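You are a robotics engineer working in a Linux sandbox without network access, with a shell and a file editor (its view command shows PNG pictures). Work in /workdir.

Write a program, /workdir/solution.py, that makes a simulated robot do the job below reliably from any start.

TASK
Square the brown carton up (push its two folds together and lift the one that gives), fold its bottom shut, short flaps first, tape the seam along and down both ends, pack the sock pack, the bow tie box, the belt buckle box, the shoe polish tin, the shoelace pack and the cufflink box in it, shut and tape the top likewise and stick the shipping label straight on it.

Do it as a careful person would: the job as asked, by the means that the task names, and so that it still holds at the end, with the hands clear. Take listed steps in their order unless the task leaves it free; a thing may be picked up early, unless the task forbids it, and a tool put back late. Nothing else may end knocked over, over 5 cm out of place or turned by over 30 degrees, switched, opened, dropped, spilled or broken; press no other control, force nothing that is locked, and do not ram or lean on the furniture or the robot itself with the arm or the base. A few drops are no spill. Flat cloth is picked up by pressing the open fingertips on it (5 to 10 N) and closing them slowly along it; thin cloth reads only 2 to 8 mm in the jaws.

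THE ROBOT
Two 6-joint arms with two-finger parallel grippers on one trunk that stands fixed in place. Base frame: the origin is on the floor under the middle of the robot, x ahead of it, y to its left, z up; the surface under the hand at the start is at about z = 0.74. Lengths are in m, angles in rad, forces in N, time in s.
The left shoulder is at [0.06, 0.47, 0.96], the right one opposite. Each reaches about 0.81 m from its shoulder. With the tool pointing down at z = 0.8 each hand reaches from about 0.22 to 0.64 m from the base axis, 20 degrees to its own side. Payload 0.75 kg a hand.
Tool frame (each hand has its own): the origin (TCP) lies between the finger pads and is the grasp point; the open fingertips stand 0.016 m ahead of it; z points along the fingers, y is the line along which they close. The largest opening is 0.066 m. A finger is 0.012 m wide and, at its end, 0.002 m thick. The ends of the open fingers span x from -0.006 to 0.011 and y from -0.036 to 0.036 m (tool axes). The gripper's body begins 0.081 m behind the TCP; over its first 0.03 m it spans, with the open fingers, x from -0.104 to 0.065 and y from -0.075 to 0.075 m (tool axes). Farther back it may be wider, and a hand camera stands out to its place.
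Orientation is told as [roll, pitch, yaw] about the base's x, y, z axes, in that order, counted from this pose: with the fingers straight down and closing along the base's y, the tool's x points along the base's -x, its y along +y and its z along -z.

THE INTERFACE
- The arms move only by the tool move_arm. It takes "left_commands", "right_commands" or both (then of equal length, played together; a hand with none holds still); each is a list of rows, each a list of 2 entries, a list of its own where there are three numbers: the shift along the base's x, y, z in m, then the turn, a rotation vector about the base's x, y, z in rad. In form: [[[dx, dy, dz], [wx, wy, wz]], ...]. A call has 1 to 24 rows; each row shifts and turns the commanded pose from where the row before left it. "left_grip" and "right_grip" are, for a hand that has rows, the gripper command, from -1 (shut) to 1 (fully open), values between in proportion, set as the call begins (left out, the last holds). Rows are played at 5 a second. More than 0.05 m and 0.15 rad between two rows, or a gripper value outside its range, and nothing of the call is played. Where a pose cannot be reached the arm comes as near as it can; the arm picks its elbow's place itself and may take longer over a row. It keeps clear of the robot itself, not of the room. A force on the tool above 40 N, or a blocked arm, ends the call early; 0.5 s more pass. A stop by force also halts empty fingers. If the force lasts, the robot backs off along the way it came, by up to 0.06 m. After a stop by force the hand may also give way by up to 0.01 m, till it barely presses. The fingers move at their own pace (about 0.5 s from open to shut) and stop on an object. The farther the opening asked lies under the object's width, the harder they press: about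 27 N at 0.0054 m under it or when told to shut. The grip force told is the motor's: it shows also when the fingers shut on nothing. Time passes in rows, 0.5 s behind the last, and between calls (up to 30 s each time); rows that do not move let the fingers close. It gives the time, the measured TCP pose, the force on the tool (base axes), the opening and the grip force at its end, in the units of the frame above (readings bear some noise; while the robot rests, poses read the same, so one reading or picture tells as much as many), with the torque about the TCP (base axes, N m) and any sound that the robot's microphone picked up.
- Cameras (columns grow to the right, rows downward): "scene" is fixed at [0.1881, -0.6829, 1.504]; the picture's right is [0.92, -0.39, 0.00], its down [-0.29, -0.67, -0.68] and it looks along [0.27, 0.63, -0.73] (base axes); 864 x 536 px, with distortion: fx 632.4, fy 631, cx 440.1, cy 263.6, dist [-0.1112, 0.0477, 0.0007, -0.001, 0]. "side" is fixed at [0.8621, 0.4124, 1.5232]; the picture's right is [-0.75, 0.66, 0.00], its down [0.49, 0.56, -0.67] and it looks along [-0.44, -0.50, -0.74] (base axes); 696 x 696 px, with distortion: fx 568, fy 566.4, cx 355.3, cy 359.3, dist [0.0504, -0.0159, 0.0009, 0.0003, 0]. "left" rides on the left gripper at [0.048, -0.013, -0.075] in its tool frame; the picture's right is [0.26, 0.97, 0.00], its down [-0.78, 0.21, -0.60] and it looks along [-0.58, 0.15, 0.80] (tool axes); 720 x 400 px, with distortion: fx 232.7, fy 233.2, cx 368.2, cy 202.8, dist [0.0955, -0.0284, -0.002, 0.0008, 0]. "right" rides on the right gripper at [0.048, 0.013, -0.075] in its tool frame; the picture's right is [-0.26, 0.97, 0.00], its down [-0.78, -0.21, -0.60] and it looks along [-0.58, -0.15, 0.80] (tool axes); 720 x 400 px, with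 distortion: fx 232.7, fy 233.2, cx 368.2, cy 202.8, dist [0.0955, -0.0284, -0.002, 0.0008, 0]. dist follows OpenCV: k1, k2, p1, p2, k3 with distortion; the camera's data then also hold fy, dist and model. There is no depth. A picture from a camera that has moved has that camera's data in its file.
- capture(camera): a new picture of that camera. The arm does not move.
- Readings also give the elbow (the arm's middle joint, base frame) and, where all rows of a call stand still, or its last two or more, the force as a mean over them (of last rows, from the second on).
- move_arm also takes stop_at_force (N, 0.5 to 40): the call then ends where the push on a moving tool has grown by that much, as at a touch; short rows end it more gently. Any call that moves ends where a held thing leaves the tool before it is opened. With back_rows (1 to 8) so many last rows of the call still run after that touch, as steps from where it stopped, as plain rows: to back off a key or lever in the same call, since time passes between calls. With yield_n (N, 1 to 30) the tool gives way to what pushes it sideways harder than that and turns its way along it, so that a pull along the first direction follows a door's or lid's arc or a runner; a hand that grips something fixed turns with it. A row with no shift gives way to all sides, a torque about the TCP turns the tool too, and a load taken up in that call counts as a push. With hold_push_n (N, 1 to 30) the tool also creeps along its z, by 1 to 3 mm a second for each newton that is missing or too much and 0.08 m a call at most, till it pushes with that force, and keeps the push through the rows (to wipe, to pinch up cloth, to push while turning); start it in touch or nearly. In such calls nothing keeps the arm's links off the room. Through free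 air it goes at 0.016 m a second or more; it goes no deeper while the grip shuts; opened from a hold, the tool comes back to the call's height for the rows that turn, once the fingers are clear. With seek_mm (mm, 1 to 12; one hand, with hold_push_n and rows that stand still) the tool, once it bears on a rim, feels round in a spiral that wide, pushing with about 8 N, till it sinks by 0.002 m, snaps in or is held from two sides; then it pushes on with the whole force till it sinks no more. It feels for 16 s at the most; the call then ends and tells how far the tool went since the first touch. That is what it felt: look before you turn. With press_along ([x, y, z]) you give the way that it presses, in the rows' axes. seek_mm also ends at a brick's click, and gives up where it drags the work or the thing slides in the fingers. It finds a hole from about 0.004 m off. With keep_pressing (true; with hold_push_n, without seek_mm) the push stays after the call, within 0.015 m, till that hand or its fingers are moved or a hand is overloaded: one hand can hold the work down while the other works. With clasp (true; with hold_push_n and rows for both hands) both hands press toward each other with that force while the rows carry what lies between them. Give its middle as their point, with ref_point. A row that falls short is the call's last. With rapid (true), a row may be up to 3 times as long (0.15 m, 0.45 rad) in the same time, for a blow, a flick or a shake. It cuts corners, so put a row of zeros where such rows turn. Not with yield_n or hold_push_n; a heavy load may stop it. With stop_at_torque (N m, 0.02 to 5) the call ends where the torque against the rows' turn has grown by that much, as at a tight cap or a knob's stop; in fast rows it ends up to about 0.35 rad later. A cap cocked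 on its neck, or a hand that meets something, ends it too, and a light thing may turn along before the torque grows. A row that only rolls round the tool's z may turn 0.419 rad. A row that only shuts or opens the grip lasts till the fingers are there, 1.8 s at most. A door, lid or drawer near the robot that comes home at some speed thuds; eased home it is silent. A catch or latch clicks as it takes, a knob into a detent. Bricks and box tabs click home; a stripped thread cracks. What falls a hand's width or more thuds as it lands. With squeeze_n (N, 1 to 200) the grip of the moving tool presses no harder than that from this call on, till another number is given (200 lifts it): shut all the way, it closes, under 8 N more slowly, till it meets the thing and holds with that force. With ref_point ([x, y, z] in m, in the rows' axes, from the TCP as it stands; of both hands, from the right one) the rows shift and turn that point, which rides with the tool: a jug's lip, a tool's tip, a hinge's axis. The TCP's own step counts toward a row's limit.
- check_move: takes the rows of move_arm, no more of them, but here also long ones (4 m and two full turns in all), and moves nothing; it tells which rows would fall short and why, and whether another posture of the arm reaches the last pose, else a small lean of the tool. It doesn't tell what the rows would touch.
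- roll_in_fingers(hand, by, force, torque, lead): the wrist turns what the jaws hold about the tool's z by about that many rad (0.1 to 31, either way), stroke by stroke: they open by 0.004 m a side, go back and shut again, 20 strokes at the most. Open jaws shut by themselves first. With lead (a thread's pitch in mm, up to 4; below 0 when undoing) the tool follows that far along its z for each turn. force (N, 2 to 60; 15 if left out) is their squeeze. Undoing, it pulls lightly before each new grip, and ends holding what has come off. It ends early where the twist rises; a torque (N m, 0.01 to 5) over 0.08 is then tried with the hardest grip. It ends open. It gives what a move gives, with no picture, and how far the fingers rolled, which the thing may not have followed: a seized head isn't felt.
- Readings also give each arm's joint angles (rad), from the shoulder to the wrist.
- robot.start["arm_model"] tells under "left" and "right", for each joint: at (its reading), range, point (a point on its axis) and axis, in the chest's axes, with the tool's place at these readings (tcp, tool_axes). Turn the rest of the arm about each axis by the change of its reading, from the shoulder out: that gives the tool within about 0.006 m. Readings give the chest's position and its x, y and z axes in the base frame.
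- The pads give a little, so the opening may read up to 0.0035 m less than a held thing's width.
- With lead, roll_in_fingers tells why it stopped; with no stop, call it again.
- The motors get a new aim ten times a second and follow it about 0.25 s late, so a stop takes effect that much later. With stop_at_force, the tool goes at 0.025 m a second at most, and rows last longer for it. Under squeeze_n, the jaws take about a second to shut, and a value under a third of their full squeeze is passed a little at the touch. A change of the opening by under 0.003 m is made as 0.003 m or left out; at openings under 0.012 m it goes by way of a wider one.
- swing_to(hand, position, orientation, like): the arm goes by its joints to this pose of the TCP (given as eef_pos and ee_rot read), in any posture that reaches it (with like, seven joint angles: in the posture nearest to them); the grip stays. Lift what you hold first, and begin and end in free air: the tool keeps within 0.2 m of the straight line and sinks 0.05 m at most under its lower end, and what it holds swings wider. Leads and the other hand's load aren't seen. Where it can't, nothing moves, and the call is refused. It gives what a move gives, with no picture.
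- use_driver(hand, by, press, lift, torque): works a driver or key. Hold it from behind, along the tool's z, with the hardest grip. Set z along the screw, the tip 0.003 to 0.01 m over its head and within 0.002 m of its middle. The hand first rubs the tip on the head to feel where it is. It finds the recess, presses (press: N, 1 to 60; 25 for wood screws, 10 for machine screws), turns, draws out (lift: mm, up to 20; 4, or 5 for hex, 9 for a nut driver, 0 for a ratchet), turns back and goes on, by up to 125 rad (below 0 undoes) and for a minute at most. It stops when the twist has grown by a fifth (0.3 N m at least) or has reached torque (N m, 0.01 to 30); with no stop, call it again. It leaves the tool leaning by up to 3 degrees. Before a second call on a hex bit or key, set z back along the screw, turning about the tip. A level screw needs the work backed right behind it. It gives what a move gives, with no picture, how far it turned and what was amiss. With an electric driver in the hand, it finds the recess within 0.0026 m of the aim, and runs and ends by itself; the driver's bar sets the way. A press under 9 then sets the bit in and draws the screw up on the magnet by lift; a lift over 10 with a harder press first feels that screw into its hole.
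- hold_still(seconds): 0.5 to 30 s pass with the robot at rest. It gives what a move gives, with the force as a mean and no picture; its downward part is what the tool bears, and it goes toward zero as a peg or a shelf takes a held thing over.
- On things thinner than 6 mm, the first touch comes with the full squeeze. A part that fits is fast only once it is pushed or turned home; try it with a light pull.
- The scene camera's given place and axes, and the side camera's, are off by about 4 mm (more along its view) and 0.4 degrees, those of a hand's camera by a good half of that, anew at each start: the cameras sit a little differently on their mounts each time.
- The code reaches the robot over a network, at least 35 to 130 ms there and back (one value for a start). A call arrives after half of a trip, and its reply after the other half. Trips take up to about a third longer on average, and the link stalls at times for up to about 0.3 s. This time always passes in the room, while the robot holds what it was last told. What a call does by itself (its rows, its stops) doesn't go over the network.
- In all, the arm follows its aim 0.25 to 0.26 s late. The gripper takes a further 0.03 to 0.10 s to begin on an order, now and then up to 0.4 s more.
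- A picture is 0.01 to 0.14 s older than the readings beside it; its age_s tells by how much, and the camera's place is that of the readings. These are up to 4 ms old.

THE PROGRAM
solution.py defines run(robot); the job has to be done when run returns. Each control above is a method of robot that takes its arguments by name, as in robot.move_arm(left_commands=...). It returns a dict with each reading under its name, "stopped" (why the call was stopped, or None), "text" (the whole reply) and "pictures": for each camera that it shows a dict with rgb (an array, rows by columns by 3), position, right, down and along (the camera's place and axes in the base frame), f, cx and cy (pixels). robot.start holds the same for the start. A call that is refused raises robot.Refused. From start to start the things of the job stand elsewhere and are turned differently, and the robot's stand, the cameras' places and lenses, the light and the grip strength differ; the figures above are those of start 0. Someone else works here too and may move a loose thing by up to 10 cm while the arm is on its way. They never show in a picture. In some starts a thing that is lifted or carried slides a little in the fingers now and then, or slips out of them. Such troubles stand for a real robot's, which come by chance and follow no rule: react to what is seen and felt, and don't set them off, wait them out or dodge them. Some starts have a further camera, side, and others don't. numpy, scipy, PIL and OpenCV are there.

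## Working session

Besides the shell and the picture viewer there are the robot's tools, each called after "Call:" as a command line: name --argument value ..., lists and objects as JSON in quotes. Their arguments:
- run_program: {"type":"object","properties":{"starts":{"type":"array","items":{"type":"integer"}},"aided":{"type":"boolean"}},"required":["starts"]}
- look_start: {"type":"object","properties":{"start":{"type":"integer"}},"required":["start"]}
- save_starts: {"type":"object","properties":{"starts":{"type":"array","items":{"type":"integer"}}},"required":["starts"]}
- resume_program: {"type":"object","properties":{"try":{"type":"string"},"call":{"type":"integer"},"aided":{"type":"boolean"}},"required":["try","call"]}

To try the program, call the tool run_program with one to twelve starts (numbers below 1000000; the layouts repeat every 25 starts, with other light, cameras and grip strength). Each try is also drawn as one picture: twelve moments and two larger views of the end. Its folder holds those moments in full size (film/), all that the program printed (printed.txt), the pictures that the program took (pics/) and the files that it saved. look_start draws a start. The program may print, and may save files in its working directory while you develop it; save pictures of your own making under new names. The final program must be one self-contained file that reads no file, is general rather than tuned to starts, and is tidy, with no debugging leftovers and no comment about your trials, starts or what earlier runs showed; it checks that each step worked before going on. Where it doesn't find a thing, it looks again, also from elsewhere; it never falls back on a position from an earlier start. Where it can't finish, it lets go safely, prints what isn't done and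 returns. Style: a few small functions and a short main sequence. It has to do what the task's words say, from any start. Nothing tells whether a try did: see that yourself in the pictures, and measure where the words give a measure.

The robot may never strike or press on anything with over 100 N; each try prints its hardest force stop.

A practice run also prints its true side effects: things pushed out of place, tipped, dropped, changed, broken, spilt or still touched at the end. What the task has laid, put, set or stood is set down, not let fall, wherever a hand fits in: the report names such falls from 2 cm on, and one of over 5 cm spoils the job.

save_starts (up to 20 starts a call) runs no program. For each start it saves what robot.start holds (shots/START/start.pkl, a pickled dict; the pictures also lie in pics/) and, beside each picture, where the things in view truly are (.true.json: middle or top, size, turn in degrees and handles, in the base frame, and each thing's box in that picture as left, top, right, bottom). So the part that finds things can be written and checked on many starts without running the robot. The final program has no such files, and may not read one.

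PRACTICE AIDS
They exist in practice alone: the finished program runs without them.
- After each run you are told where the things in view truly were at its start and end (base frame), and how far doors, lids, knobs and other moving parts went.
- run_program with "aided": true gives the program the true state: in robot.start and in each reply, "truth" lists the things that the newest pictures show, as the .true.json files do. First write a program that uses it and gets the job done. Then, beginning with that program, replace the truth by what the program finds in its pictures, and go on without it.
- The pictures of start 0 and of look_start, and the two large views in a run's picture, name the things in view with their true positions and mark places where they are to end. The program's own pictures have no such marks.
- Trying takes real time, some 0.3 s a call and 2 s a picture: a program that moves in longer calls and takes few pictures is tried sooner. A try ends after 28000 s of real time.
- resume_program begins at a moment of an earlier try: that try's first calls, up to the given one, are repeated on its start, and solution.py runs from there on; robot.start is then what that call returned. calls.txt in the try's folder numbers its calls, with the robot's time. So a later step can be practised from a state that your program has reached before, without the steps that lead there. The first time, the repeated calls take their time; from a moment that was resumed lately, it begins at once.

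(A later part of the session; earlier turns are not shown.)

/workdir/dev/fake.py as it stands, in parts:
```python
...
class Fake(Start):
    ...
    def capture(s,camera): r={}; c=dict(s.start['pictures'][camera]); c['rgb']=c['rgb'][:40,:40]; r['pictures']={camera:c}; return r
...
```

```bash
cd /workdir && cat src/b_arm.py; cat mk; cat rows
```

```text
SECTION='The arms'
SIDE={'left':-1,'right':1}; UPPER_ARM=np.array([0.05955,0,0.3]); FOREARM=0.3; WRIST=0.1997; FLANGE=np.array([[0,0,1.],[0,1,0],[-1,0,0]])
LOW=np.array([-3.054,-1.815,0.035,-3.054,-1.833,-3.054]); HIGH=np.array([3.054,1.222,3.107,3.054,2.199,3.054])
PARK=np.array([-1.3,-0.6,2.35,0,0.7,0])
NOTE='How far each joint trails its aim through friction (rad) and gives under load (rad per N m).'
FRICTION=np.array([5.,13,10,5,3,7])*0.001; GIVE=np.array([12.5,6,4,13,7,20])*0.001; MOST_BIAS=GIVE*[5,6,4,1.5,2,0.5]
def shoulder(hand): return np.array([0.06,-0.47*SIDE[hand],0.96])
def chain(hand,q):
    """The tool's pose, and a point on each joint's axis with that axis."""
    side=SIDE[hand]; base=shoulder(hand); A=rz(side*q[0]); B=A@ry(q[1]); C=B@ry(q[2]-np.pi/2); D=C@rx(side*q[3]); E=D@ry(q[4]); F=E@rx(side*q[5])
    elbow=base+B@UPPER_ARM; wrist=elbow+C[:,0]*FOREARM; axes=[side*A[:,2],A[:,1],B[:,1],side*C[:,0],D[:,1],side*E[:,0]]
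    return wrist+F[:,0]*WRIST,F@FLANGE,np.array([base,base,elbow,wrist,wrist,wrist]),np.array(axes)
def inverse(hand,p,M,near):
    """The joints for a tool pose, with the wrist flipped the way that is nearer to `near`."""
    side=SIDE[hand]; wrist=p-M[:,2]*WRIST-shoulder(hand); upper=norm(UPPER_ARM); far=np.clip(norm(wrist),0.01,upper+FOREARM-0.0001)
    crook=np.arctan2(UPPER_ARM[0],UPPER_ARM[2]); inner=np.arccos(np.clip((upper**2+far**2-FOREARM**2)/(2*upper*far),-1,1))
    yaw=np.arctan2(wrist[1],wrist[0]); lift=np.arctan2(norm(wrist[:2]),wrist[2])-inner-crook
    elbow=np.pi-np.arccos((upper**2+FOREARM**2-far**2)/(2*upper*FOREARM))+crook
    W=(rz(yaw)@ry(lift+elbow-np.pi/2)).T@M@FLANGE.T; bend=np.arccos(np.clip(W[0,0],-1,1))
    both=[np.array([side*yaw,lift,elbow,side*np.arctan2(k*W[1,0],-k*W[2,0]),k*bend,side*np.arctan2(k*W[0,1],k*W[0,2])]) for k in (1,-1)]
    return min(both,key=lambda q:np.abs(q-near).sum())
def told_pose(reply,hand): return np.array(reply[hand+'_eef_pos']),Rotation.from_euler('xyz',reply[hand+'_ee_rot']).as_matrix()@DOWN
class Arm:
    """One soft arm: where it is meant to be (q), how it is off (errors), and what it holds and pushes with."""
    def __init__(s,name,reply):
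        s.name=name; s.errors=np.zeros(18); s.grip=1; s.halt(reply); s.let_go()
    def read(s,reply): return inverse(s.name,*told_pose(reply,s.name),np.delete(reply[s.name+'_joint angles'],2))
    def halt(s,reply):
        """Take up from wherever the arm has been stopped."""
        s.q=s.read(reply); s.sent=told_pose(reply,s.name); s.in_step=False; s.way=np.zeros(6); s.pushed=NO_PUSH; s.relax()
    def relax(s): s.push=NO_PUSH; s.give=np.zeros(3); s.bias=np.zeros(6)
    def let_go(s): s.held=np.zeros((0,4)); s.lever=np.zeros(3); s.load=np.zeros(3),0; s.widest=1
    def pose(s,q=None,errors=None):
        """The tool's true pose; the errors are the joints' offsets and the shoulder's shift and turn."""
        errors=s.errors if errors is None else errors; p,M=chain(s.name,(s.q if q is None else q)+errors[:6])[:2]; base=shoulder(s.name); B=rv(errors[9:12])
        return base+B@(p-base)+errors[6:9],B@M
    def solve(s,pose,near):
        base=shoulder(s.name); B=rv(s.errors[9:12]).T
        q=inverse(s.name,base+B@(pose[0]-s.errors[6:9]-base),B@pose[1],near+s.errors[:6])-s.errors[:6]
        if (q<LOW+0.03).any() or (q>HIGH-0.03).any() or q[2]<0.5: raise Unreachable(f'the {s.name} hand cannot reach {pose[0].round(2)}')
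        return q
    def follow(s,pose,last):
        """Joints for a pose close by; where the wrist is straight they give up a little of its turn."""
        try:
            q=s.solve(pose,last)
            if np.abs(q-last).max()<0.3: return q
        except Unreachable:
            if abs(last[4])>0.3: raise
        q=last
        for _ in range(7):
            p,M=s.pose(q); points,axes=chain(s.name,q+s.errors[:6])[2:]; miss=pose[0]-p; twist=turn_of(pose[1]@M.T)
            J=np.vstack([np.cross(axes,p-points).T*1000,axes.T*60,np.eye(6)*3])
            q=np.clip(q+np.linalg.lstsq(J,np.r_[miss*1000,twist*60,(last-q)*3],rcond=None)[0],LOW+0.03,HIGH-0.03)
        if norm(miss)>0.002 or norm(twist)>0.06: raise Unreachable(f'the {s.name} hand cannot pass {pose[0].round(2)}')
        return q
    def track(s,poses,step=0.03,q=None):
        """Joints along straight lines through the poses."""
        q=s.q if q is None else q; path=[]
        for (p,M),goal in zip([s.pose(q)]+poses,poses):
            shift=goal[0]-p; turn=turn_of(goal[1]@M.T); n=int(max(norm(shift)/step,norm(turn)/0.1))+1
            for k in range(1,n+1): q=s.follow((p+shift*k/n,rv(turn*k/n)@M),q); path.append(q)
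        return path
    def can_track(s,poses):
        try: return bool(s.track(poses))
        except Unreachable: return False
    def sweep(s,goal): return list(np.linspace(s.q,goal,int(np.abs(goal-s.q).max()/0.1)+2)[1:])
    def aim(s,q,part=1):
        """The pose to command so that the arm comes to q in spite of friction, weight and its push."""
        s.way=np.clip(s.way+(q-s.q)/0.002,-1,1); s.q=q; p,M,points,axes=chain(s.name,q); force=s.pushed*(1-part)+s.push*part
        if part==1: s.pushed=s.push
        def torque(at,force): return np.cross(axes,p+M@at-points)@force
        lead=torque(-0.1*Z,Z)*[0,0.055,0,0.16,0.12,0]+GIVE*(torque(s.load[0],Z*s.load[1])+torque(s.lever,force))
        return chain(s.name,np.clip(q+FRICTION*s.way+s.bias+lead,LOW+0.005,HIGH-0.005))[:2]
class Rig:
    """The robot with both its arms. Moves take each hand's way under that hand's name."""
    def __init__(s,robot):
        s.robot=robot; s.reply=robot.start; s.arms={hand:Arm(hand,s.reply) for hand in SIDE}; s.left,s.right=s.arms.values(); s.scene_errors=np.zeros(6); s.heard=''
        s.greys={name:table_grey(s.reply['pictures'][name]['rgb']) for name in ('scene',*SIDE)}
    def call(s,name,**arguments):
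        s.reply=getattr(s.robot,name)(**arguments); s.heard+=s.reply['text'].partition('heard:')[2].partition('\n')[0]
        if 'left the tool' in s.reply['text']: s.left.halt(s.reply); s.right.halt(s.reply)
        return s.reply
    def other(s,arm): return s.left if arm is s.right else s.right
    def at(s,arm): return arm.pose(arm.read(s.reply))
    def width(s,arm): return s.reply[arm.name+'_width']
    def wait(s,seconds): s.call('hold_still',seconds=seconds)
    def play(s,**paths):
        """Go through lists of joints; tells whether nothing stopped the arms."""
        n=max(map(len,paths.values())); rows={hand:[] for hand in paths}
        for k in range(n):
            steps={}
            for hand,path in paths.items():
                arm=s.arms[hand]; p,M=arm.aim(path[min(k,len(path)-1)],(k+1)/n); steps[hand]=np.array([p-arm.sent[0],turn_of(M@arm.sent[1].T)]); arm.sent=p,M
            parts=int(max((norm(step)/[0.049,0.148]).max() for step in steps.values()))+1
            for hand,step in steps.items(): rows[hand]+=[(step/parts).tolist()]*parts
        for k in range(0,len(rows[hand]),24):
            reply=s.call('move_arm',**{hand+'_commands':rows[hand][k:k+24] for hand in paths},**{hand+'_grip':s.arms[hand].grip for hand in paths})
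            if reply['stopped'] or 'out of reach' in reply['text']:
                for hand in paths: s.arms[hand].halt(reply)
                return False
        return True
    def grip(s,arm,grip):
        """Move the fingers and return their opening."""
        arm.grip=grip; s.play(**{arm.name:[arm.q]*5}); return s.width(arm)
    def squeeze(s,arm,force):
        """Shut the fingers with a force that they keep to from now on, and return their opening."""
        arm.grip=-1; still=[[[0,0,0]]*2]*8; s.call('move_arm',squeeze_n=force,**{arm.name+'_commands':still,arm.name+'_grip':-1}); return s.width(arm)
    def go(s,step=0.015,**ways):
        """Go straight to a pose, or through a list of poses."""
        return s.play(**{hand:s.arms[hand].track(way if isinstance(way,list) else [way],step) for hand,way in ways.items()})
    def settle(s,*arms,within=0.002):
        """Make up for what the resting arms are off."""
        for _ in range(3):
            todo={}
            for arm in arms:
                lag=arm.q-arm.read(s.reply); (p,M),(p_now,M_now)=arm.pose(),s.at(arm); big=np.abs(lag)>0.0015
                if norm(p-p_now)>within or norm(turn_of(M@M_now.T))>5*within:
                    arm.bias+=np.clip(lag,-0.03,0.03)*big; arm.way=np.where(big&(arm.way*lag<0),0.7*np.sign(lag),arm.way); todo[arm.name]=[arm.q]
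            if not todo or not s.play(**todo): return
    def servo(s,**ways):
        """Go through lists of steps (pose, push, normal), a call each, making up for what the soft joints have lagged.
        Where a normal is given the hand keeps its push along it and finds its own place.
        Tells whether all went through, with no stop and no jaws pried open."""
        for steps in zip(*ways.values()):
            steps={s.arms[hand]:step for hand,step in zip(ways,steps)}
            for arm,step in steps.items(): arm.push=step[1]
            if not s.go(0.012,**{arm.name:(step[0][0]+arm.give,step[0][1]) for arm,step in steps.items()}): return False
            for arm,((p,M),_,*normals) in steps.items():
                p_now,M_now=s.at(arm)
                for normal in normals:
                    arm.give=np.clip(arm.give+normal*(normal@(p_now-p-arm.give+(M_now-M)@arm.lever)),-0.02,0.02); arm.q=arm.follow((p+arm.give,M),arm.q)
                lag=arm.q-arm.read(s.reply); arm.bias=np.clip(arm.bias+0.7*lag*(np.abs(lag)>0.0015),-MOST_BIAS,MOST_BIAS)
                if s.width(arm)>arm.widest: return False
        return True
    def steer(s,**ways):
        """Servo through poses in free air."""
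        return s.servo(**{hand:[(pose,NO_PUSH) for pose in way] for hand,way in ways.items()})
    def swing(s,arm,q):
        """Let the robot itself take an arm to these joints, which also brings the commanded pose back in step."""
        before=arm.q; p,M=arm.aim(q); angles=Rotation.from_matrix(M@DOWN.T).as_euler('xyz')
        try: reply=s.call('swing_to',hand=arm.name,position=p.tolist(),orientation=angles.tolist(),like=np.insert(q,2,0).tolist())
        except s.robot.Refused: arm.q=before; return s.play(**{arm.name:arm.sweep(q)})
        arm.sent=p,M; arm.in_step=True
        if reply['stopped']: arm.halt(reply)
        return arm.in_step
    def slew(s,arm,goal):
        """Straight move of the joints; rows cannot pass a straight wrist, so that stretch is swung."""
        path=arm.sweep(goal); least=0.12 if min(arm.q[4],goal[4])>0.12 else 0.3
        while path:
            bent=[abs(q[4])>least for q in path]
            if bent[0] and abs(arm.q[4])>least and arm.in_step: n=(bent+[False]).index(False); fine=s.play(**{arm.name:path[:n]})
            else: n=min((bent+[True]).index(True)+1,len(path),10); fine=s.swing(arm,path[n-1])
            if not fine: return False
            if np.abs(arm.read(s.reply)-arm.q).max()>0.5 and abs(arm.q[4])>0.12: arm.halt(s.reply); return False
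            path=path[n:]
        return True
    def shoot(s,name): return View(s,name,s.robot.capture(camera=name)['pictures'][name])
#!/bin/bash
# mk [STOP] [RUN STEP]: dev build; EXP=file appends an experiment
cd /workdir; R=None; [ -n "$2" ] && R="('$2',$3)"
{ cat src/*.py; echo "RESUME=$R; STOP=${1:-99}; SNAP='$SNAP'"; cat dev/h.py $EXP; } > solution.py; python3 -m py_compile solution.py
#!/bin/bash
# rows RUN A B [q]: log rows
cd /workdir; awk -v a=$2 -v b=$3 '{n=($1=="##"||$1=="!!"||$1=="#t")?$2:$1; if(n+0>0)c=n+0} c>=a&&c<=b' $(ls -d runs/$1*|tail -1)/log.txt | { [ -z "$4" ] && sed 's/ q \[[^]]*\]//' || cat; } | tr -s ' ' | sed 's/\[ /[/g;s/ \]/]/g;s/0\.\([0-9]\)/.\1/g;s/push \[-\?0\. -\?0\. -\?0\.\] //;s/ rot \[[^]]*\]//' | cut -c1-${W:-150}
```

View /workdir/v/t1.png

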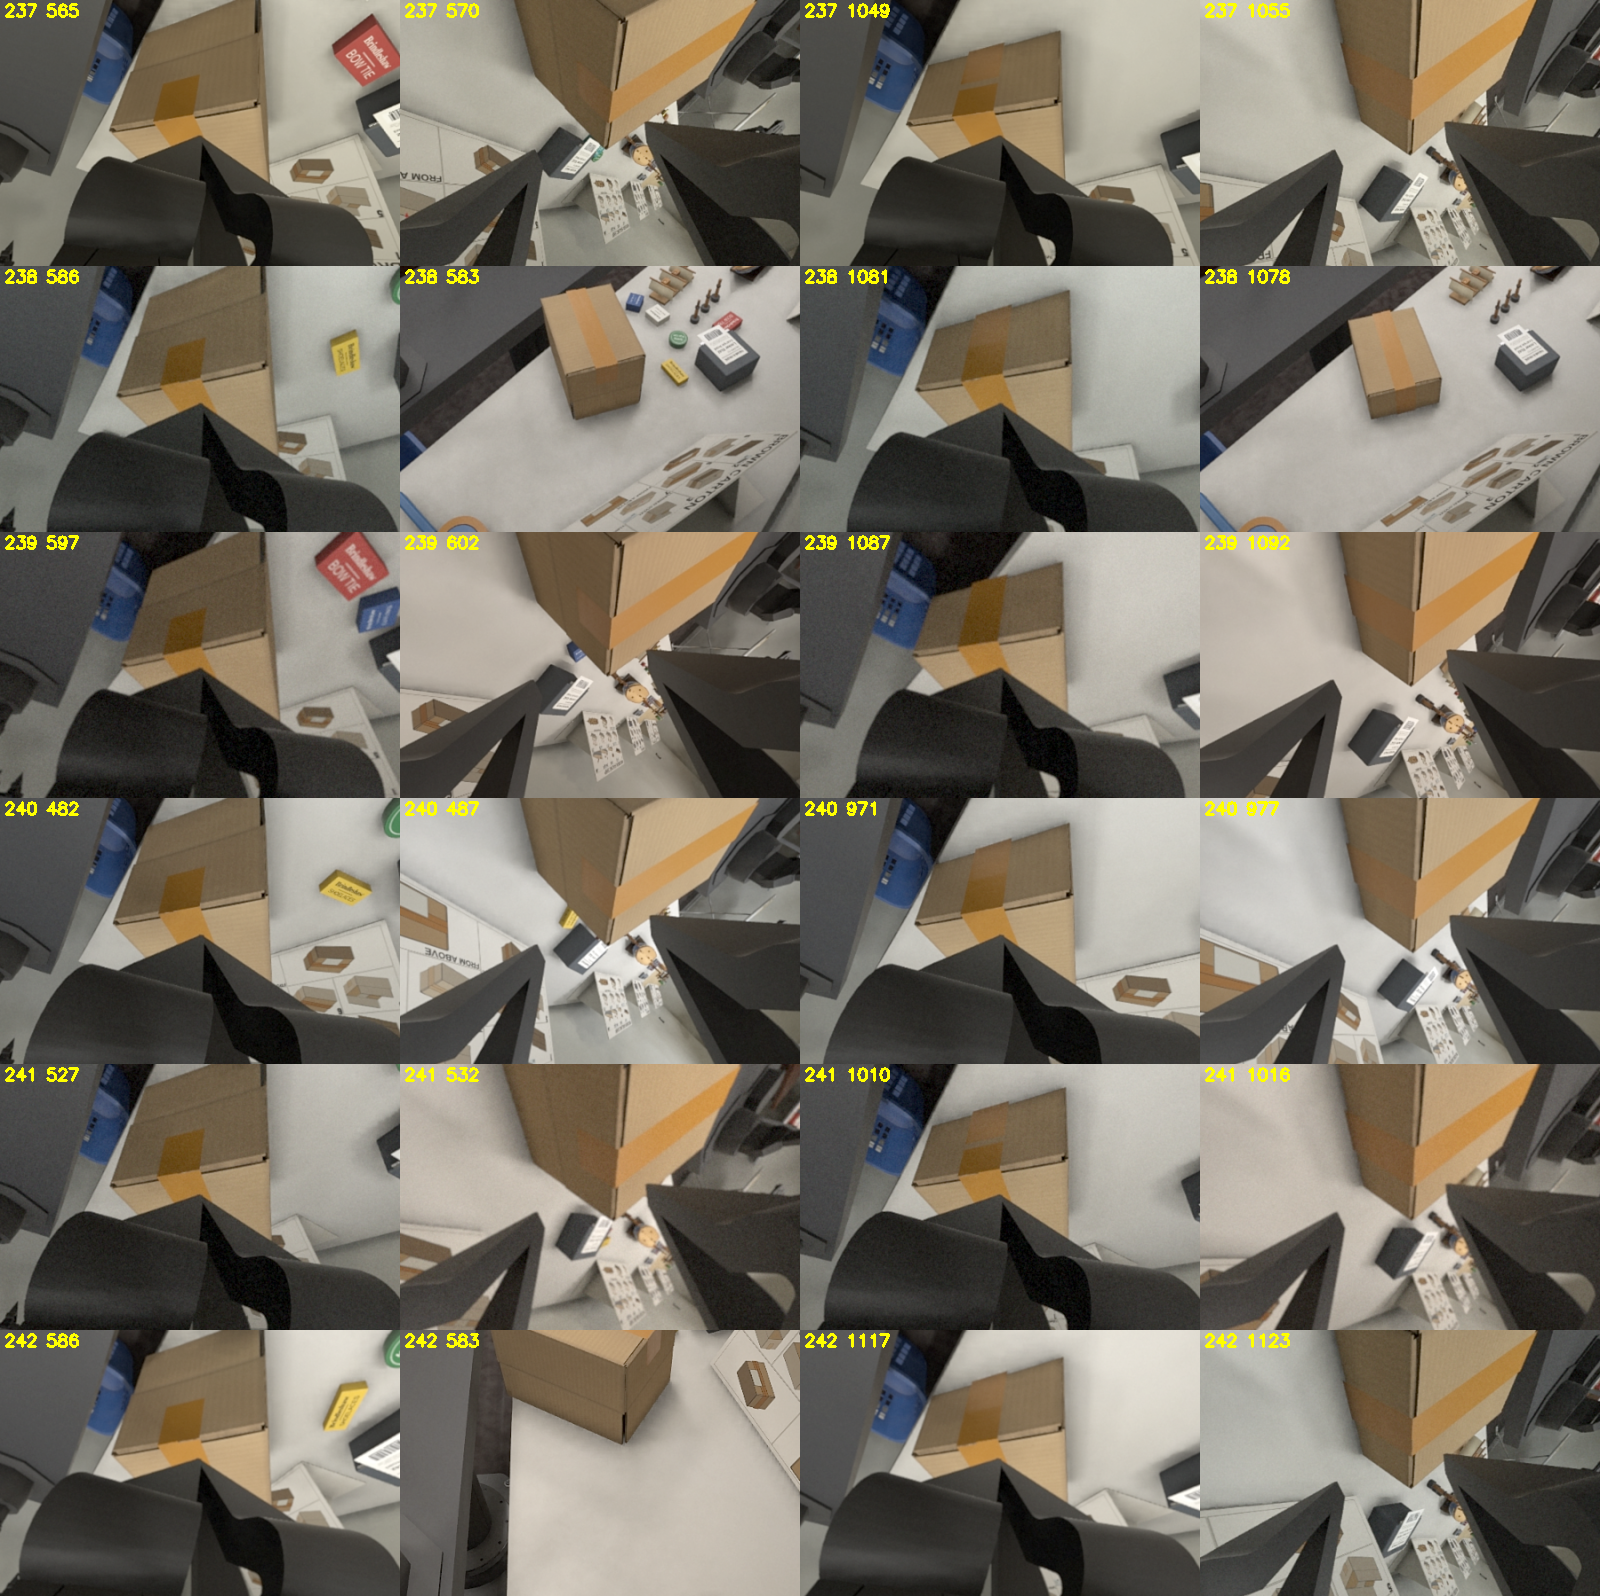

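View /workdir/v/t2.png

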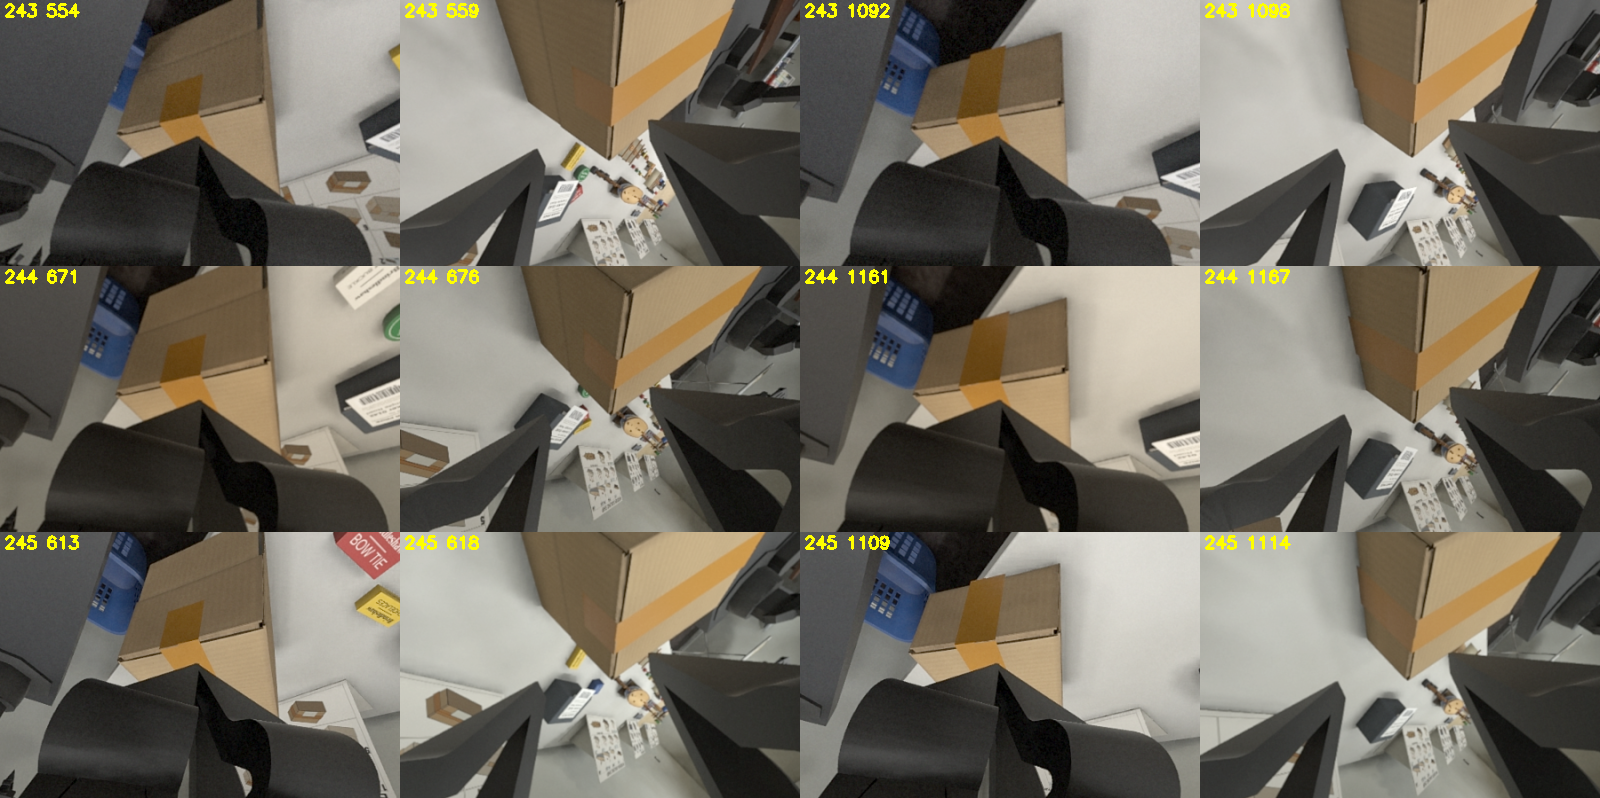

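View /workdir/v/t3.png

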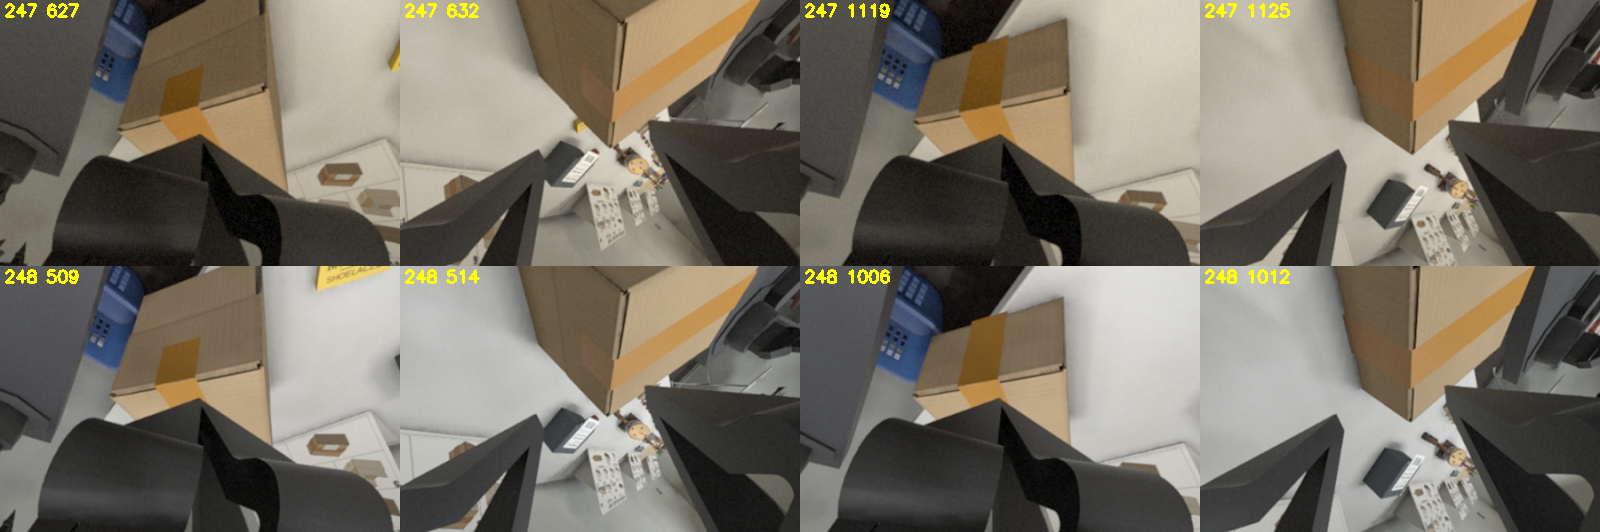

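```bash
cd /workdir && cat > solution.py <<'E'
def run(robot):
    print(robot.start['text'])
    for c in ('scene','right','left'): robot.capture(camera=c)
E
```

```text
(no output)
```

Call:
resume_program --try "105_start246" --call 174

```text
start 246: the program ran to its end; ended at 364 s after 3 calls; force stops 0; side effects: prize carton right is still touched; prize carton back is still touched; picture: runs/106_start246/film.png
truly, at the start (base frame, m): brown carton middle [0.431, -0.092, 0.742], turned -87.0 degrees; sock pack middle [0.293, 0.097, 0.759], turned -100.0 degrees; brown carton inside top [0.384, -0.095, 0.828], turned -87.0 degrees; bow tie box middle [0.39, 0.114, 0.753], turned -89.0 degrees; belt buckle box middle [0.376, 0.227, 0.752], turned -101.0 degrees; shoe polish tin middle [0.462, 0.222, 0.751], turned -121.0 degrees; shoelace pack middle [0.492, 0.114, 0.75], turned -88.0 degrees; cufflink box middle [0.298, 0.201, 0.755], turned -76.0 degrees; shipping label middle [0.589, 0.131, 0.815], turned -61.0 degrees; brown carton left bottom flap middle [0.337, -0.062, 0.749], turned to 0.0 degrees (shut 90.0, open 0.0); brown carton front bottom flap middle [0.335, -0.098, 0.742], turned to 0.0 degrees (shut 90.0, open 0.0); brown carton left wall middle [0.429, -0.057, 0.749], turned to 2.0 degrees (shut 90.0, open 0.0); brown carton back bottom flap middle [0.344, -0.267, 0.752], turned to 0.0 degrees (shut 90.0, open 0.0); brown carton back wall middle [0.441, -0.262, 0.752], turned to 178.0 degrees (shut 90.0, open 0.0); brown carton left top flap middle [0.522, -0.052, 0.749], turned to 0.0 degrees (shut 90.0, open 0.0); brown carton front top flap middle [0.527, -0.087, 0.742], turned to 0.0 degrees (shut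 90.0, open 0.0)
truly, at the end (base frame, m): sock pack middle [0.277, 0.116, 0.759], turned -158.0 degrees; brown carton inside top [0.384, -0.096, 0.828], turned -87.0 degrees; bow tie box middle [0.579, 0.274, 0.753], turned -176.0 degrees; belt buckle box middle [0.376, 0.227, 0.752], turned -101.0 degrees; shoe polish tin middle [0.462, 0.222, 0.751], turned -121.0 degrees; shoelace pack middle [0.481, 0.153, 0.75], turned -163.0 degrees; cufflink box middle [0.298, 0.201, 0.755], turned -76.0 degrees; shipping label middle [0.589, 0.131, 0.815], turned -61.0 degrees; brown carton back wall middle [0.431, -0.089, 0.915], turned to 88.4 degrees (shut 90.0, open 0.0); brown carton right wall middle [0.437, -0.213, 0.829], turned to 91.6 degrees (shut 90.0, open 0.0); brown carton back top flap middle [0.527, -0.084, 0.915], turned to 0.0 degrees (shut 90.0, open 0.0); brown carton back bottom flap middle [0.335, -0.094, 0.915], turned to 0.0 degrees (shut 90.0, open 0.0); brown carton right top flap middle [0.53, -0.209, 0.828], turned to -0.0 degrees (shut 90.0, open 0.0); brown carton right bottom flap middle [0.345, -0.218, 0.828], turned to -0.0 degrees (shut 90.0, open 0.0); brown carton front top flap middle [0.527, -0.089, 0.742], turned to 0.1 degrees (shut 90.0, open 0.0); brown carton front bottom flap middle [0.335, -0.099, 0.742], turned to 0.1 degrees (shut 90.0, open 0.0)
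truly, parts that move: brown carton left bottom flap turns from 90 (shut) to 0 (open) degrees: 0 at the start, 0 to 0 on the way, 0 at the end; brown carton front bottom flap turns from 90 (shut) to 0 (open) degrees: 0 at the start, 0 to 0.1 on the way, 0.1 at the end; brown carton left wall turns from 90 (shut) to 0 (open) degrees: 2 at the start, 2 to 76.8 on the way, 76.8 at the end; brown carton back bottom flap turns from 90 (shut) to 0 (open) degrees: 0 at the start, 0 to 0 on the way, 0 at the end; brown carton back wall turns from 90 (shut) to 0 (open) degrees: 178 at the start, 88.4 to 178 on the way, 88.4 at the end; brown carton left top flap turns from 90 (shut) to 0 (open) degrees: 0 at the start, 0 to 0 on the way, 0 at the end; brown carton front top flap turns from 90 (shut) to 0 (open) degrees: 0 at the start, 0 to 0.1 on the way, 0.1 at the end; brown carton right bottom flap turns from 90 (shut) to 0 (open) degrees: -0 at the start, -0 to -0 on the way, -0 at the end
clock: 363.3
left_eef_pos: [0.1387, 0.7606, 1.0322]
left_ee_rot: [0.01, -0.698, 1.288]
left_force: [2.2, 4.2, 2.7]
left_moment: [-0.13, -0.07, 0.04]
left_width: 0.0
left_grip_force: 23.7
left_joint angles: [-1.307, -0.607, 0.0, 2.363, 0.002, 0.689, -0.016]
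left_elbow: [0.028, 0.352, 1.2399]
right_eef_pos: [0.4405, -0.1787, 0.9327]
right_ee_rot: [0.108, -0.036, 0.059]
right_force: [-3.8, -6.8, 18.8]
right_moment: [-0.57, 0.03, 0.17]
right_width: 0.0658
right_grip_force: 0.0
right_joint angles: [0.623, 0.403, 0.0, 1.442, 0.077, 1.21, 0.538]
right_elbow: [0.2, -0.369, 1.212]
right joints allow a turn about the tool's z of: [2.443, -3.491]
chest position: [-0.0003, 0.0002, 0.9601]
chest axes: [[1.0, 0.0, 0.0002], [0.0, 1.0, -0.0001], [-0.0002, 0.0001, 1.0]]
```

Call:
resume_program --try "105_start246" --call 176

```text
start 246: the program ran to its end; ended at 368 s after 3 calls; force stops 0; side effects: prize carton right is still touched; prize carton back is still touched; picture: runs/107_start246/film.png
truly, at the start (base frame, m): brown carton middle [0.431, -0.092, 0.742], turned -87.0 degrees; sock pack middle [0.293, 0.097, 0.759], turned -100.0 degrees; brown carton inside top [0.384, -0.095, 0.828], turned -87.0 degrees; bow tie box middle [0.39, 0.114, 0.753], turned -89.0 degrees; belt buckle box middle [0.376, 0.227, 0.752], turned -101.0 degrees; shoe polish tin middle [0.462, 0.222, 0.751], turned -121.0 degrees; shoelace pack middle [0.492, 0.114, 0.75], turned -88.0 degrees; cufflink box middle [0.298, 0.201, 0.755], turned -76.0 degrees; shipping label middle [0.589, 0.131, 0.815], turned -61.0 degrees; brown carton left bottom flap middle [0.337, -0.062, 0.749], turned to 0.0 degrees (shut 90.0, open 0.0); brown carton front bottom flap middle [0.335, -0.098, 0.742], turned to 0.0 degrees (shut 90.0, open 0.0); brown carton left wall middle [0.429, -0.057, 0.749], turned to 2.0 degrees (shut 90.0, open 0.0); brown carton back bottom flap middle [0.344, -0.267, 0.752], turned to 0.0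 degrees (shut 90.0, open 0.0); brown carton back wall middle [0.441, -0.262, 0.752], turned to 178.0 degrees (shut 90.0, open 0.0); brown carton left top flap middle [0.522, -0.052, 0.749], turned to 0.0 degrees (shut 90.0, open 0.0); brown carton front top flap middle [0.527, -0.087, 0.742], turned to 0.0 degrees (shut 90.0, open 0.0)
truly, at the end (base frame, m): brown carton middle [0.425, -0.094, 0.742], turned -84.0 degrees; sock pack middle [0.277, 0.116, 0.759], turned -158.0 degrees; brown carton inside top [0.379, -0.099, 0.828], turned -84.0 degrees; bow tie box middle [0.579, 0.274, 0.753], turned -176.0 degrees; belt buckle box middle [0.376, 0.227, 0.752], turned -101.0 degrees; shoe polish tin middle [0.462, 0.222, 0.751], turned -121.0 degrees; shoelace pack middle [0.481, 0.153, 0.75], turned -163.0 degrees; cufflink box middle [0.298, 0.201, 0.755], turned -76.0 degrees; shipping label middle [0.589, 0.131, 0.815], turned -61.0 degrees; brown carton back wall middle [0.413, 0.026, 0.865], turned to 45.0 degrees (shut 90.0, open 0.0); brown carton right wall middle [0.432, -0.155, 0.805], turned to 135.0 degrees (shut 90.0, open 0.0); brown carton back top flap middle [0.509, 0.036, 0.868], turned to -3.5 degrees (shut 90.0, open 0.0); brown carton back bottom flap middle [0.317, 0.016, 0.865], turned to 0.0 degrees (shut 90.0, open 0.0); brown carton right top flap middle [0.524, -0.145, 0.805], turned to -0.0 degrees (shut 90.0, open 0.0); brown carton right bottom flap middle [0.34, -0.164, 0.805], turned to -0.0 degrees (shut 90.0, open 0.0); brown carton front top flap middle [0.521, -0.084, 0.742], turned to 0.1 degrees (shut 90.0, open 0.0)
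truly, parts that move: brown carton left bottom flap turns from 90 (shut) to 0 (open) degrees: 0 at the start, 0 to 0 on the way, 0 at the end; brown carton front bottom flap turns from 90 (shut) to 0 (open) degrees: 0 at the start, 0 to 0.1 on the way, 0.1 at the end; brown carton left wall turns from 90 (shut) to 0 (open) degrees: 2 at the start, 2 to 135 on the way, 135 at the end; brown carton back bottom flap turns from 90 (shut) to 0 (open) degrees: 0 at the start, 0 to 0 on the way, 0 at the end; brown carton back wall turns from 90 (shut) to 0 (open) degrees: 178 at the start, 45 to 178 on the way, 45 at the end; brown carton left top flap turns from 90 (shut) to 0 (open) degrees: 0 at the start, 0 to 0 on the way, 0 at the end; brown carton front top flap turns from 90 (shut) to 0 (open) degrees: 0 at the start, 0 to 0.1 on the way, 0.1 at the end; brown carton right wall turns from 90 (shut) to 0 (open) degrees: 91.4 at the start, 91.4 to 135 on the way, 135 at the end
clock: 367.3
left_eef_pos: [0.1385, 0.7603, 1.0318]
left_ee_rot: [0.01, -0.698, 1.29]
left_force: [1.9, 3.4, 2.1]
left_moment: [-0.11, -0.07, 0.04]
left_width: 0.0
left_grip_force: 23.7
left_joint angles: [-1.307, -0.607, 0.0, 2.365, 0.002, 0.688, -0.016]
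left_elbow: [0.028, 0.352, 1.2399]
right_eef_pos: [0.4293, -0.0653, 0.8884]
right_ee_rot: [0.283, -0.022, 0.058]
right_force: [-12.9, -17.9, 16.2]
right_moment: [-0.71, -0.06, -0.11]
right_width: 0.066
right_grip_force: 0.2
right_joint angles: [0.757, 0.613, 0.0, 1.265, 0.229, 1.073, 0.606]
right_elbow: [0.221, -0.318, 1.171]
right joints allow a turn about the tool's z of: [2.443, -3.665]
chest position: [-0.0005, -0.0002, 0.9601]
chest axes: [[1.0, 0.0, 0.0005], [0.0, 1.0, 0.0003], [-0.0005, -0.0003, 1.0]]
```

Call:
resume_program --try "105_start246" --call 177

```text
start 246: the program ran to its end; ended at 388 s after 3 calls; force stops 0; side effects: prize carton right is still touched; prize carton back is still touched; picture: runs/108_start246/film.png
truly, at the start (base frame, m): brown carton middle [0.431, -0.092, 0.742], turned -87.0 degrees; sock pack middle [0.293, 0.097, 0.759], turned -100.0 degrees; brown carton inside top [0.384, -0.095, 0.828], turned -87.0 degrees; bow tie box middle [0.39, 0.114, 0.753], turned -89.0 degrees; belt buckle box middle [0.376, 0.227, 0.752], turned -101.0 degrees; shoe polish tin middle [0.462, 0.222, 0.751], turned -121.0 degrees; shoelace pack middle [0.492, 0.114, 0.75], turned -88.0 degrees; cufflink box middle [0.298, 0.201, 0.755], turned -76.0 degrees; shipping label middle [0.589, 0.131, 0.815], turned -61.0 degrees; brown carton left bottom flap middle [0.337, -0.062, 0.749], turned to 0.0 degrees (shut 90.0, open 0.0); brown carton front bottom flap middle [0.335, -0.098, 0.742], turned to 0.0 degrees (shut 90.0, open 0.0); brown carton left wall middle [0.429, -0.057, 0.749], turned to 2.0 degrees (shut 90.0, open 0.0); brown carton back bottom flap middle [0.344, -0.267, 0.752], turned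 to 0.0 degrees (shut 90.0, open 0.0); brown carton back wall middle [0.441, -0.262, 0.752], turned to 178.0 degrees (shut 90.0, open 0.0); brown carton left top flap middle [0.522, -0.052, 0.749], turned to 0.0 degrees (shut 90.0, open 0.0); brown carton front top flap middle [0.527, -0.087, 0.742], turned to 0.0 degrees (shut 90.0, open 0.0)
truly, at the end (base frame, m): brown carton middle [0.426, -0.091, 0.742], turned -84.0 degrees; sock pack middle [0.277, 0.116, 0.759], turned -158.0 degrees; brown carton inside top [0.379, -0.096, 0.828], turned -84.0 degrees; bow tie box middle [0.579, 0.274, 0.753], turned -176.0 degrees; belt buckle box middle [0.376, 0.227, 0.752], turned -101.0 degrees; shoe polish tin middle [0.462, 0.222, 0.751], turned -121.0 degrees; shoelace pack middle [0.481, 0.153, 0.75], turned -163.0 degrees; cufflink box middle [0.298, 0.201, 0.755], turned -76.0 degrees; shipping label middle [0.589, 0.131, 0.815], turned -61.0 degrees; brown carton back wall middle [0.413, 0.029, 0.865], turned to 45.0 degrees (shut 90.0, open 0.0); brown carton right wall middle [0.433, -0.151, 0.805], turned to 135.0 degrees (shut 90.0, open 0.0); brown carton back top flap middle [0.508, 0.04, 0.869], turned to -4.2 degrees (shut 90.0, open 0.0); brown carton back bottom flap middle [0.317, 0.018, 0.865], turned to 0.0 degrees (shut 90.0, open 0.0); brown carton right top flap middle [0.525, -0.141, 0.805], turned to 0.0 degrees (shut 90.0, open 0.0); brown carton right bottom flap middle [0.341, -0.162, 0.805], turned to 0.0 degrees (shut 90.0, open 0.0); brown carton front top flap middle [0.522, -0.08, 0.742], turned to 0.1 degrees (shut 90.0, open 0.0)
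truly, parts that move: brown carton left bottom flap turns from 90 (shut) to 0 (open) degrees: 0 at the start, 0 to 0 on the way, 0 at the end; brown carton front bottom flap turns from 90 (shut) to 0 (open) degrees: 0 at the start, 0 to 0.1 on the way, 0.1 at the end; brown carton left wall turns from 90 (shut) to 0 (open) degrees: 2 at the start, 2 to 135 on the way, 135 at the end; brown carton back bottom flap turns from 90 (shut) to 0 (open) degrees: 0 at the start, 0 to 0 on the way, 0 at the end; brown carton back wall turns from 90 (shut) to 0 (open) degrees: 178 at the start, 45 to 178 on the way, 45 at the end; brown carton left top flap turns from 90 (shut) to 0 (open) degrees: 0 at the start, 0 to 0 on the way, 0 at the end; brown carton front top flap turns from 90 (shut) to 0 (open) degrees: 0 at the start, 0 to 0.1 on the way, 0.1 at the end; brown carton right wall turns from 90 (shut) to 0 (open) degrees: 91.4 at the start, 91.4 to 135 on the way, 135 at the end
clock: 387.9
left_eef_pos: [0.1377, 0.7598, 1.0311]
left_ee_rot: [0.012, -0.697, 1.29]
left_force: [0.9, 1.4, 0.6]
left_mean force: [1.42, 2.63, 0.68]
left_moment: [-0.04, -0.03, 0.02]
left_width: 0.0
left_grip_force: 23.4
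left_joint angles: [-1.309, -0.609, 0.0, 2.368, 0.002, 0.688, -0.017]
left_elbow: [0.028, 0.351, 1.2399]
right_eef_pos: [0.4299, -0.0624, 0.8881]
right_ee_rot: [0.288, -0.025, 0.066]
right_force: [-4.9, -8.3, 15.3]
right_mean force: [-7.69, -11.24, 14.97]
right_moment: [-0.68, 0.13, 0.14]
right_width: 0.066
right_grip_force: 0.0
right_joint angles: [0.759, 0.62, 0.0, 1.255, 0.234, 1.073, 0.597]
right_elbow: [0.2221, -0.3169, 1.1692]
chest position: [-0.0004, -0.0, 0.9601]
chest axes: [[1.0, 0.0, 0.0003], [0.0, 1.0, 0.0001], [-0.0003, -0.0001, 1.0]]
```

Call:
resume_program --try "105_start246" --call 178

```text
start 246: the program ran to its end; ended at 392 s after 3 calls; force stops 0; side effects: prize carton right is still touched; picture: runs/109_start246/film.png
truly, at the start (base frame, m): brown carton middle [0.431, -0.092, 0.742], turned -87.0 degrees; sock pack middle [0.293, 0.097, 0.759], turned -100.0 degrees; brown carton inside top [0.384, -0.095, 0.828], turned -87.0 degrees; bow tie box middle [0.39, 0.114, 0.753], turned -89.0 degrees; belt buckle box middle [0.376, 0.227, 0.752], turned -101.0 degrees; shoe polish tin middle [0.462, 0.222, 0.751], turned -121.0 degrees; shoelace pack middle [0.492, 0.114, 0.75], turned -88.0 degrees; cufflink box middle [0.298, 0.201, 0.755], turned -76.0 degrees; shipping label middle [0.589, 0.131, 0.815], turned -61.0 degrees; brown carton left bottom flap middle [0.337, -0.062, 0.749], turned to 0.0 degrees (shut 90.0, open 0.0); brown carton front bottom flap middle [0.335, -0.098, 0.742], turned to 0.0 degrees (shut 90.0, open 0.0); brown carton left wall middle [0.429, -0.057, 0.749], turned to 2.0 degrees (shut 90.0, open 0.0); brown carton back bottom flap middle [0.344, -0.267, 0.752], turned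 to 0.0 degrees (shut 90.0, open 0.0); brown carton back wall middle [0.441, -0.262, 0.752], turned to 178.0 degrees (shut 90.0, open 0.0); brown carton left top flap middle [0.522, -0.052, 0.749], turned to 0.0 degrees (shut 90.0, open 0.0); brown carton front top flap middle [0.527, -0.087, 0.742], turned to 0.0 degrees (shut 90.0, open 0.0)
truly, at the end (base frame, m): brown carton middle [0.42, -0.2, 0.757], turned -84.0 degrees; sock pack middle [0.277, 0.116, 0.759], turned -158.0 degrees; brown carton inside top [0.375, -0.194, 0.845], turned -84.0 degrees; bow tie box middle [0.579, 0.274, 0.753], turned -176.0 degrees; belt buckle box middle [0.376, 0.227, 0.752], turned -101.0 degrees; shoe polish tin middle [0.462, 0.222, 0.751], turned -121.0 degrees; shoelace pack middle [0.481, 0.153, 0.75], turned -163.0 degrees; cufflink box middle [0.298, 0.201, 0.755], turned -76.0 degrees; shipping label middle [0.589, 0.131, 0.815], turned -61.0 degrees; brown carton back wall middle [0.414, -0.088, 0.889], turned to 55.4 degrees (shut 90.0, open 0.0); brown carton right wall middle [0.429, -0.264, 0.838], turned to 124.6 degrees (shut 90.0, open 0.0); brown carton back top flap middle [0.51, -0.078, 0.886], turned to -1.2 degrees (shut 90.0, open 0.0); brown carton back bottom flap middle [0.318, -0.097, 0.892], turned to 0.0 degrees (shut 90.0, open 0.0); brown carton right top flap middle [0.521, -0.255, 0.834], turned to 0.0 degrees (shut 90.0, open 0.0); brown carton right bottom flap middle [0.337, -0.273, 0.841], turned to 0.0 degrees (shut 90.0, open 0.0); brown carton front top flap middle [0.516, -0.191, 0.755], turned to 1.9 degrees (shut 90.0, open 0.0)
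truly, parts that move: brown carton left bottom flap turns from 90 (shut) to 0 (open) degrees: 0 at the start, 0 to 0 on the way, 0 at the end; brown carton front bottom flap turns from 90 (shut) to 0 (open) degrees: 0 at the start, 0 to 0.1 on the way, 0.1 at the end; brown carton left wall turns from 90 (shut) to 0 (open) degrees: 2 at the start, 2 to 135 on the way, 124.6 at the end; brown carton back bottom flap turns from 90 (shut) to 0 (open) degrees: 0 at the start, 0 to 0 on the way, 0 at the end; brown carton back wall turns from 90 (shut) to 0 (open) degrees: 178 at the start, 45 to 178 on the way, 55.4 at the end; brown carton left top flap turns from 90 (shut) to 0 (open) degrees: 0 at the start, 0 to 0 on the way, 0 at the end; brown carton front top flap turns from 90 (shut) to 0 (open) degrees: 0 at the start, 0 to 1.9 on the way, 1.9 at the end; brown carton right wall turns from 90 (shut) to 0 (open) degrees: 91.4 at the start, 91.4 to 135 on the way, 124.6 at the end
clock: 391.3
left_eef_pos: [0.1377, 0.7598, 1.0311]
left_ee_rot: [0.012, -0.697, 1.29]
left_force: [0.8, 1.2, 0.5]
left_moment: [-0.05, -0.05, 0.02]
left_width: 0.0
left_grip_force: 23.7
left_joint angles: [-1.309, -0.611, 0.0, 2.368, 0.0, 0.688, -0.017]
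left_elbow: [0.028, 0.351, 1.2399]
right_eef_pos: [0.4305, -0.1759, 0.92]
right_ee_rot: [0.103, -0.007, 0.066]
right_force: [9.4, 7.1, -0.5]
right_moment: [0.0, 0.06, -0.07]
right_width: 0.066
right_grip_force: 0.0
right_joint angles: [0.635, 0.414, 0.0, 1.47, 0.089, 1.199, 0.539]
right_elbow: [0.201, -0.366, 1.211]
right joints allow a turn about the tool's z of: [2.443, -3.491]
chest position: [-0.0001, 0.0001, 0.9601]
chest axes: [[1.0, 0.0, 0.0], [0.0, 1.0, 0.0], [0.0, 0.0, 1.0]]
```

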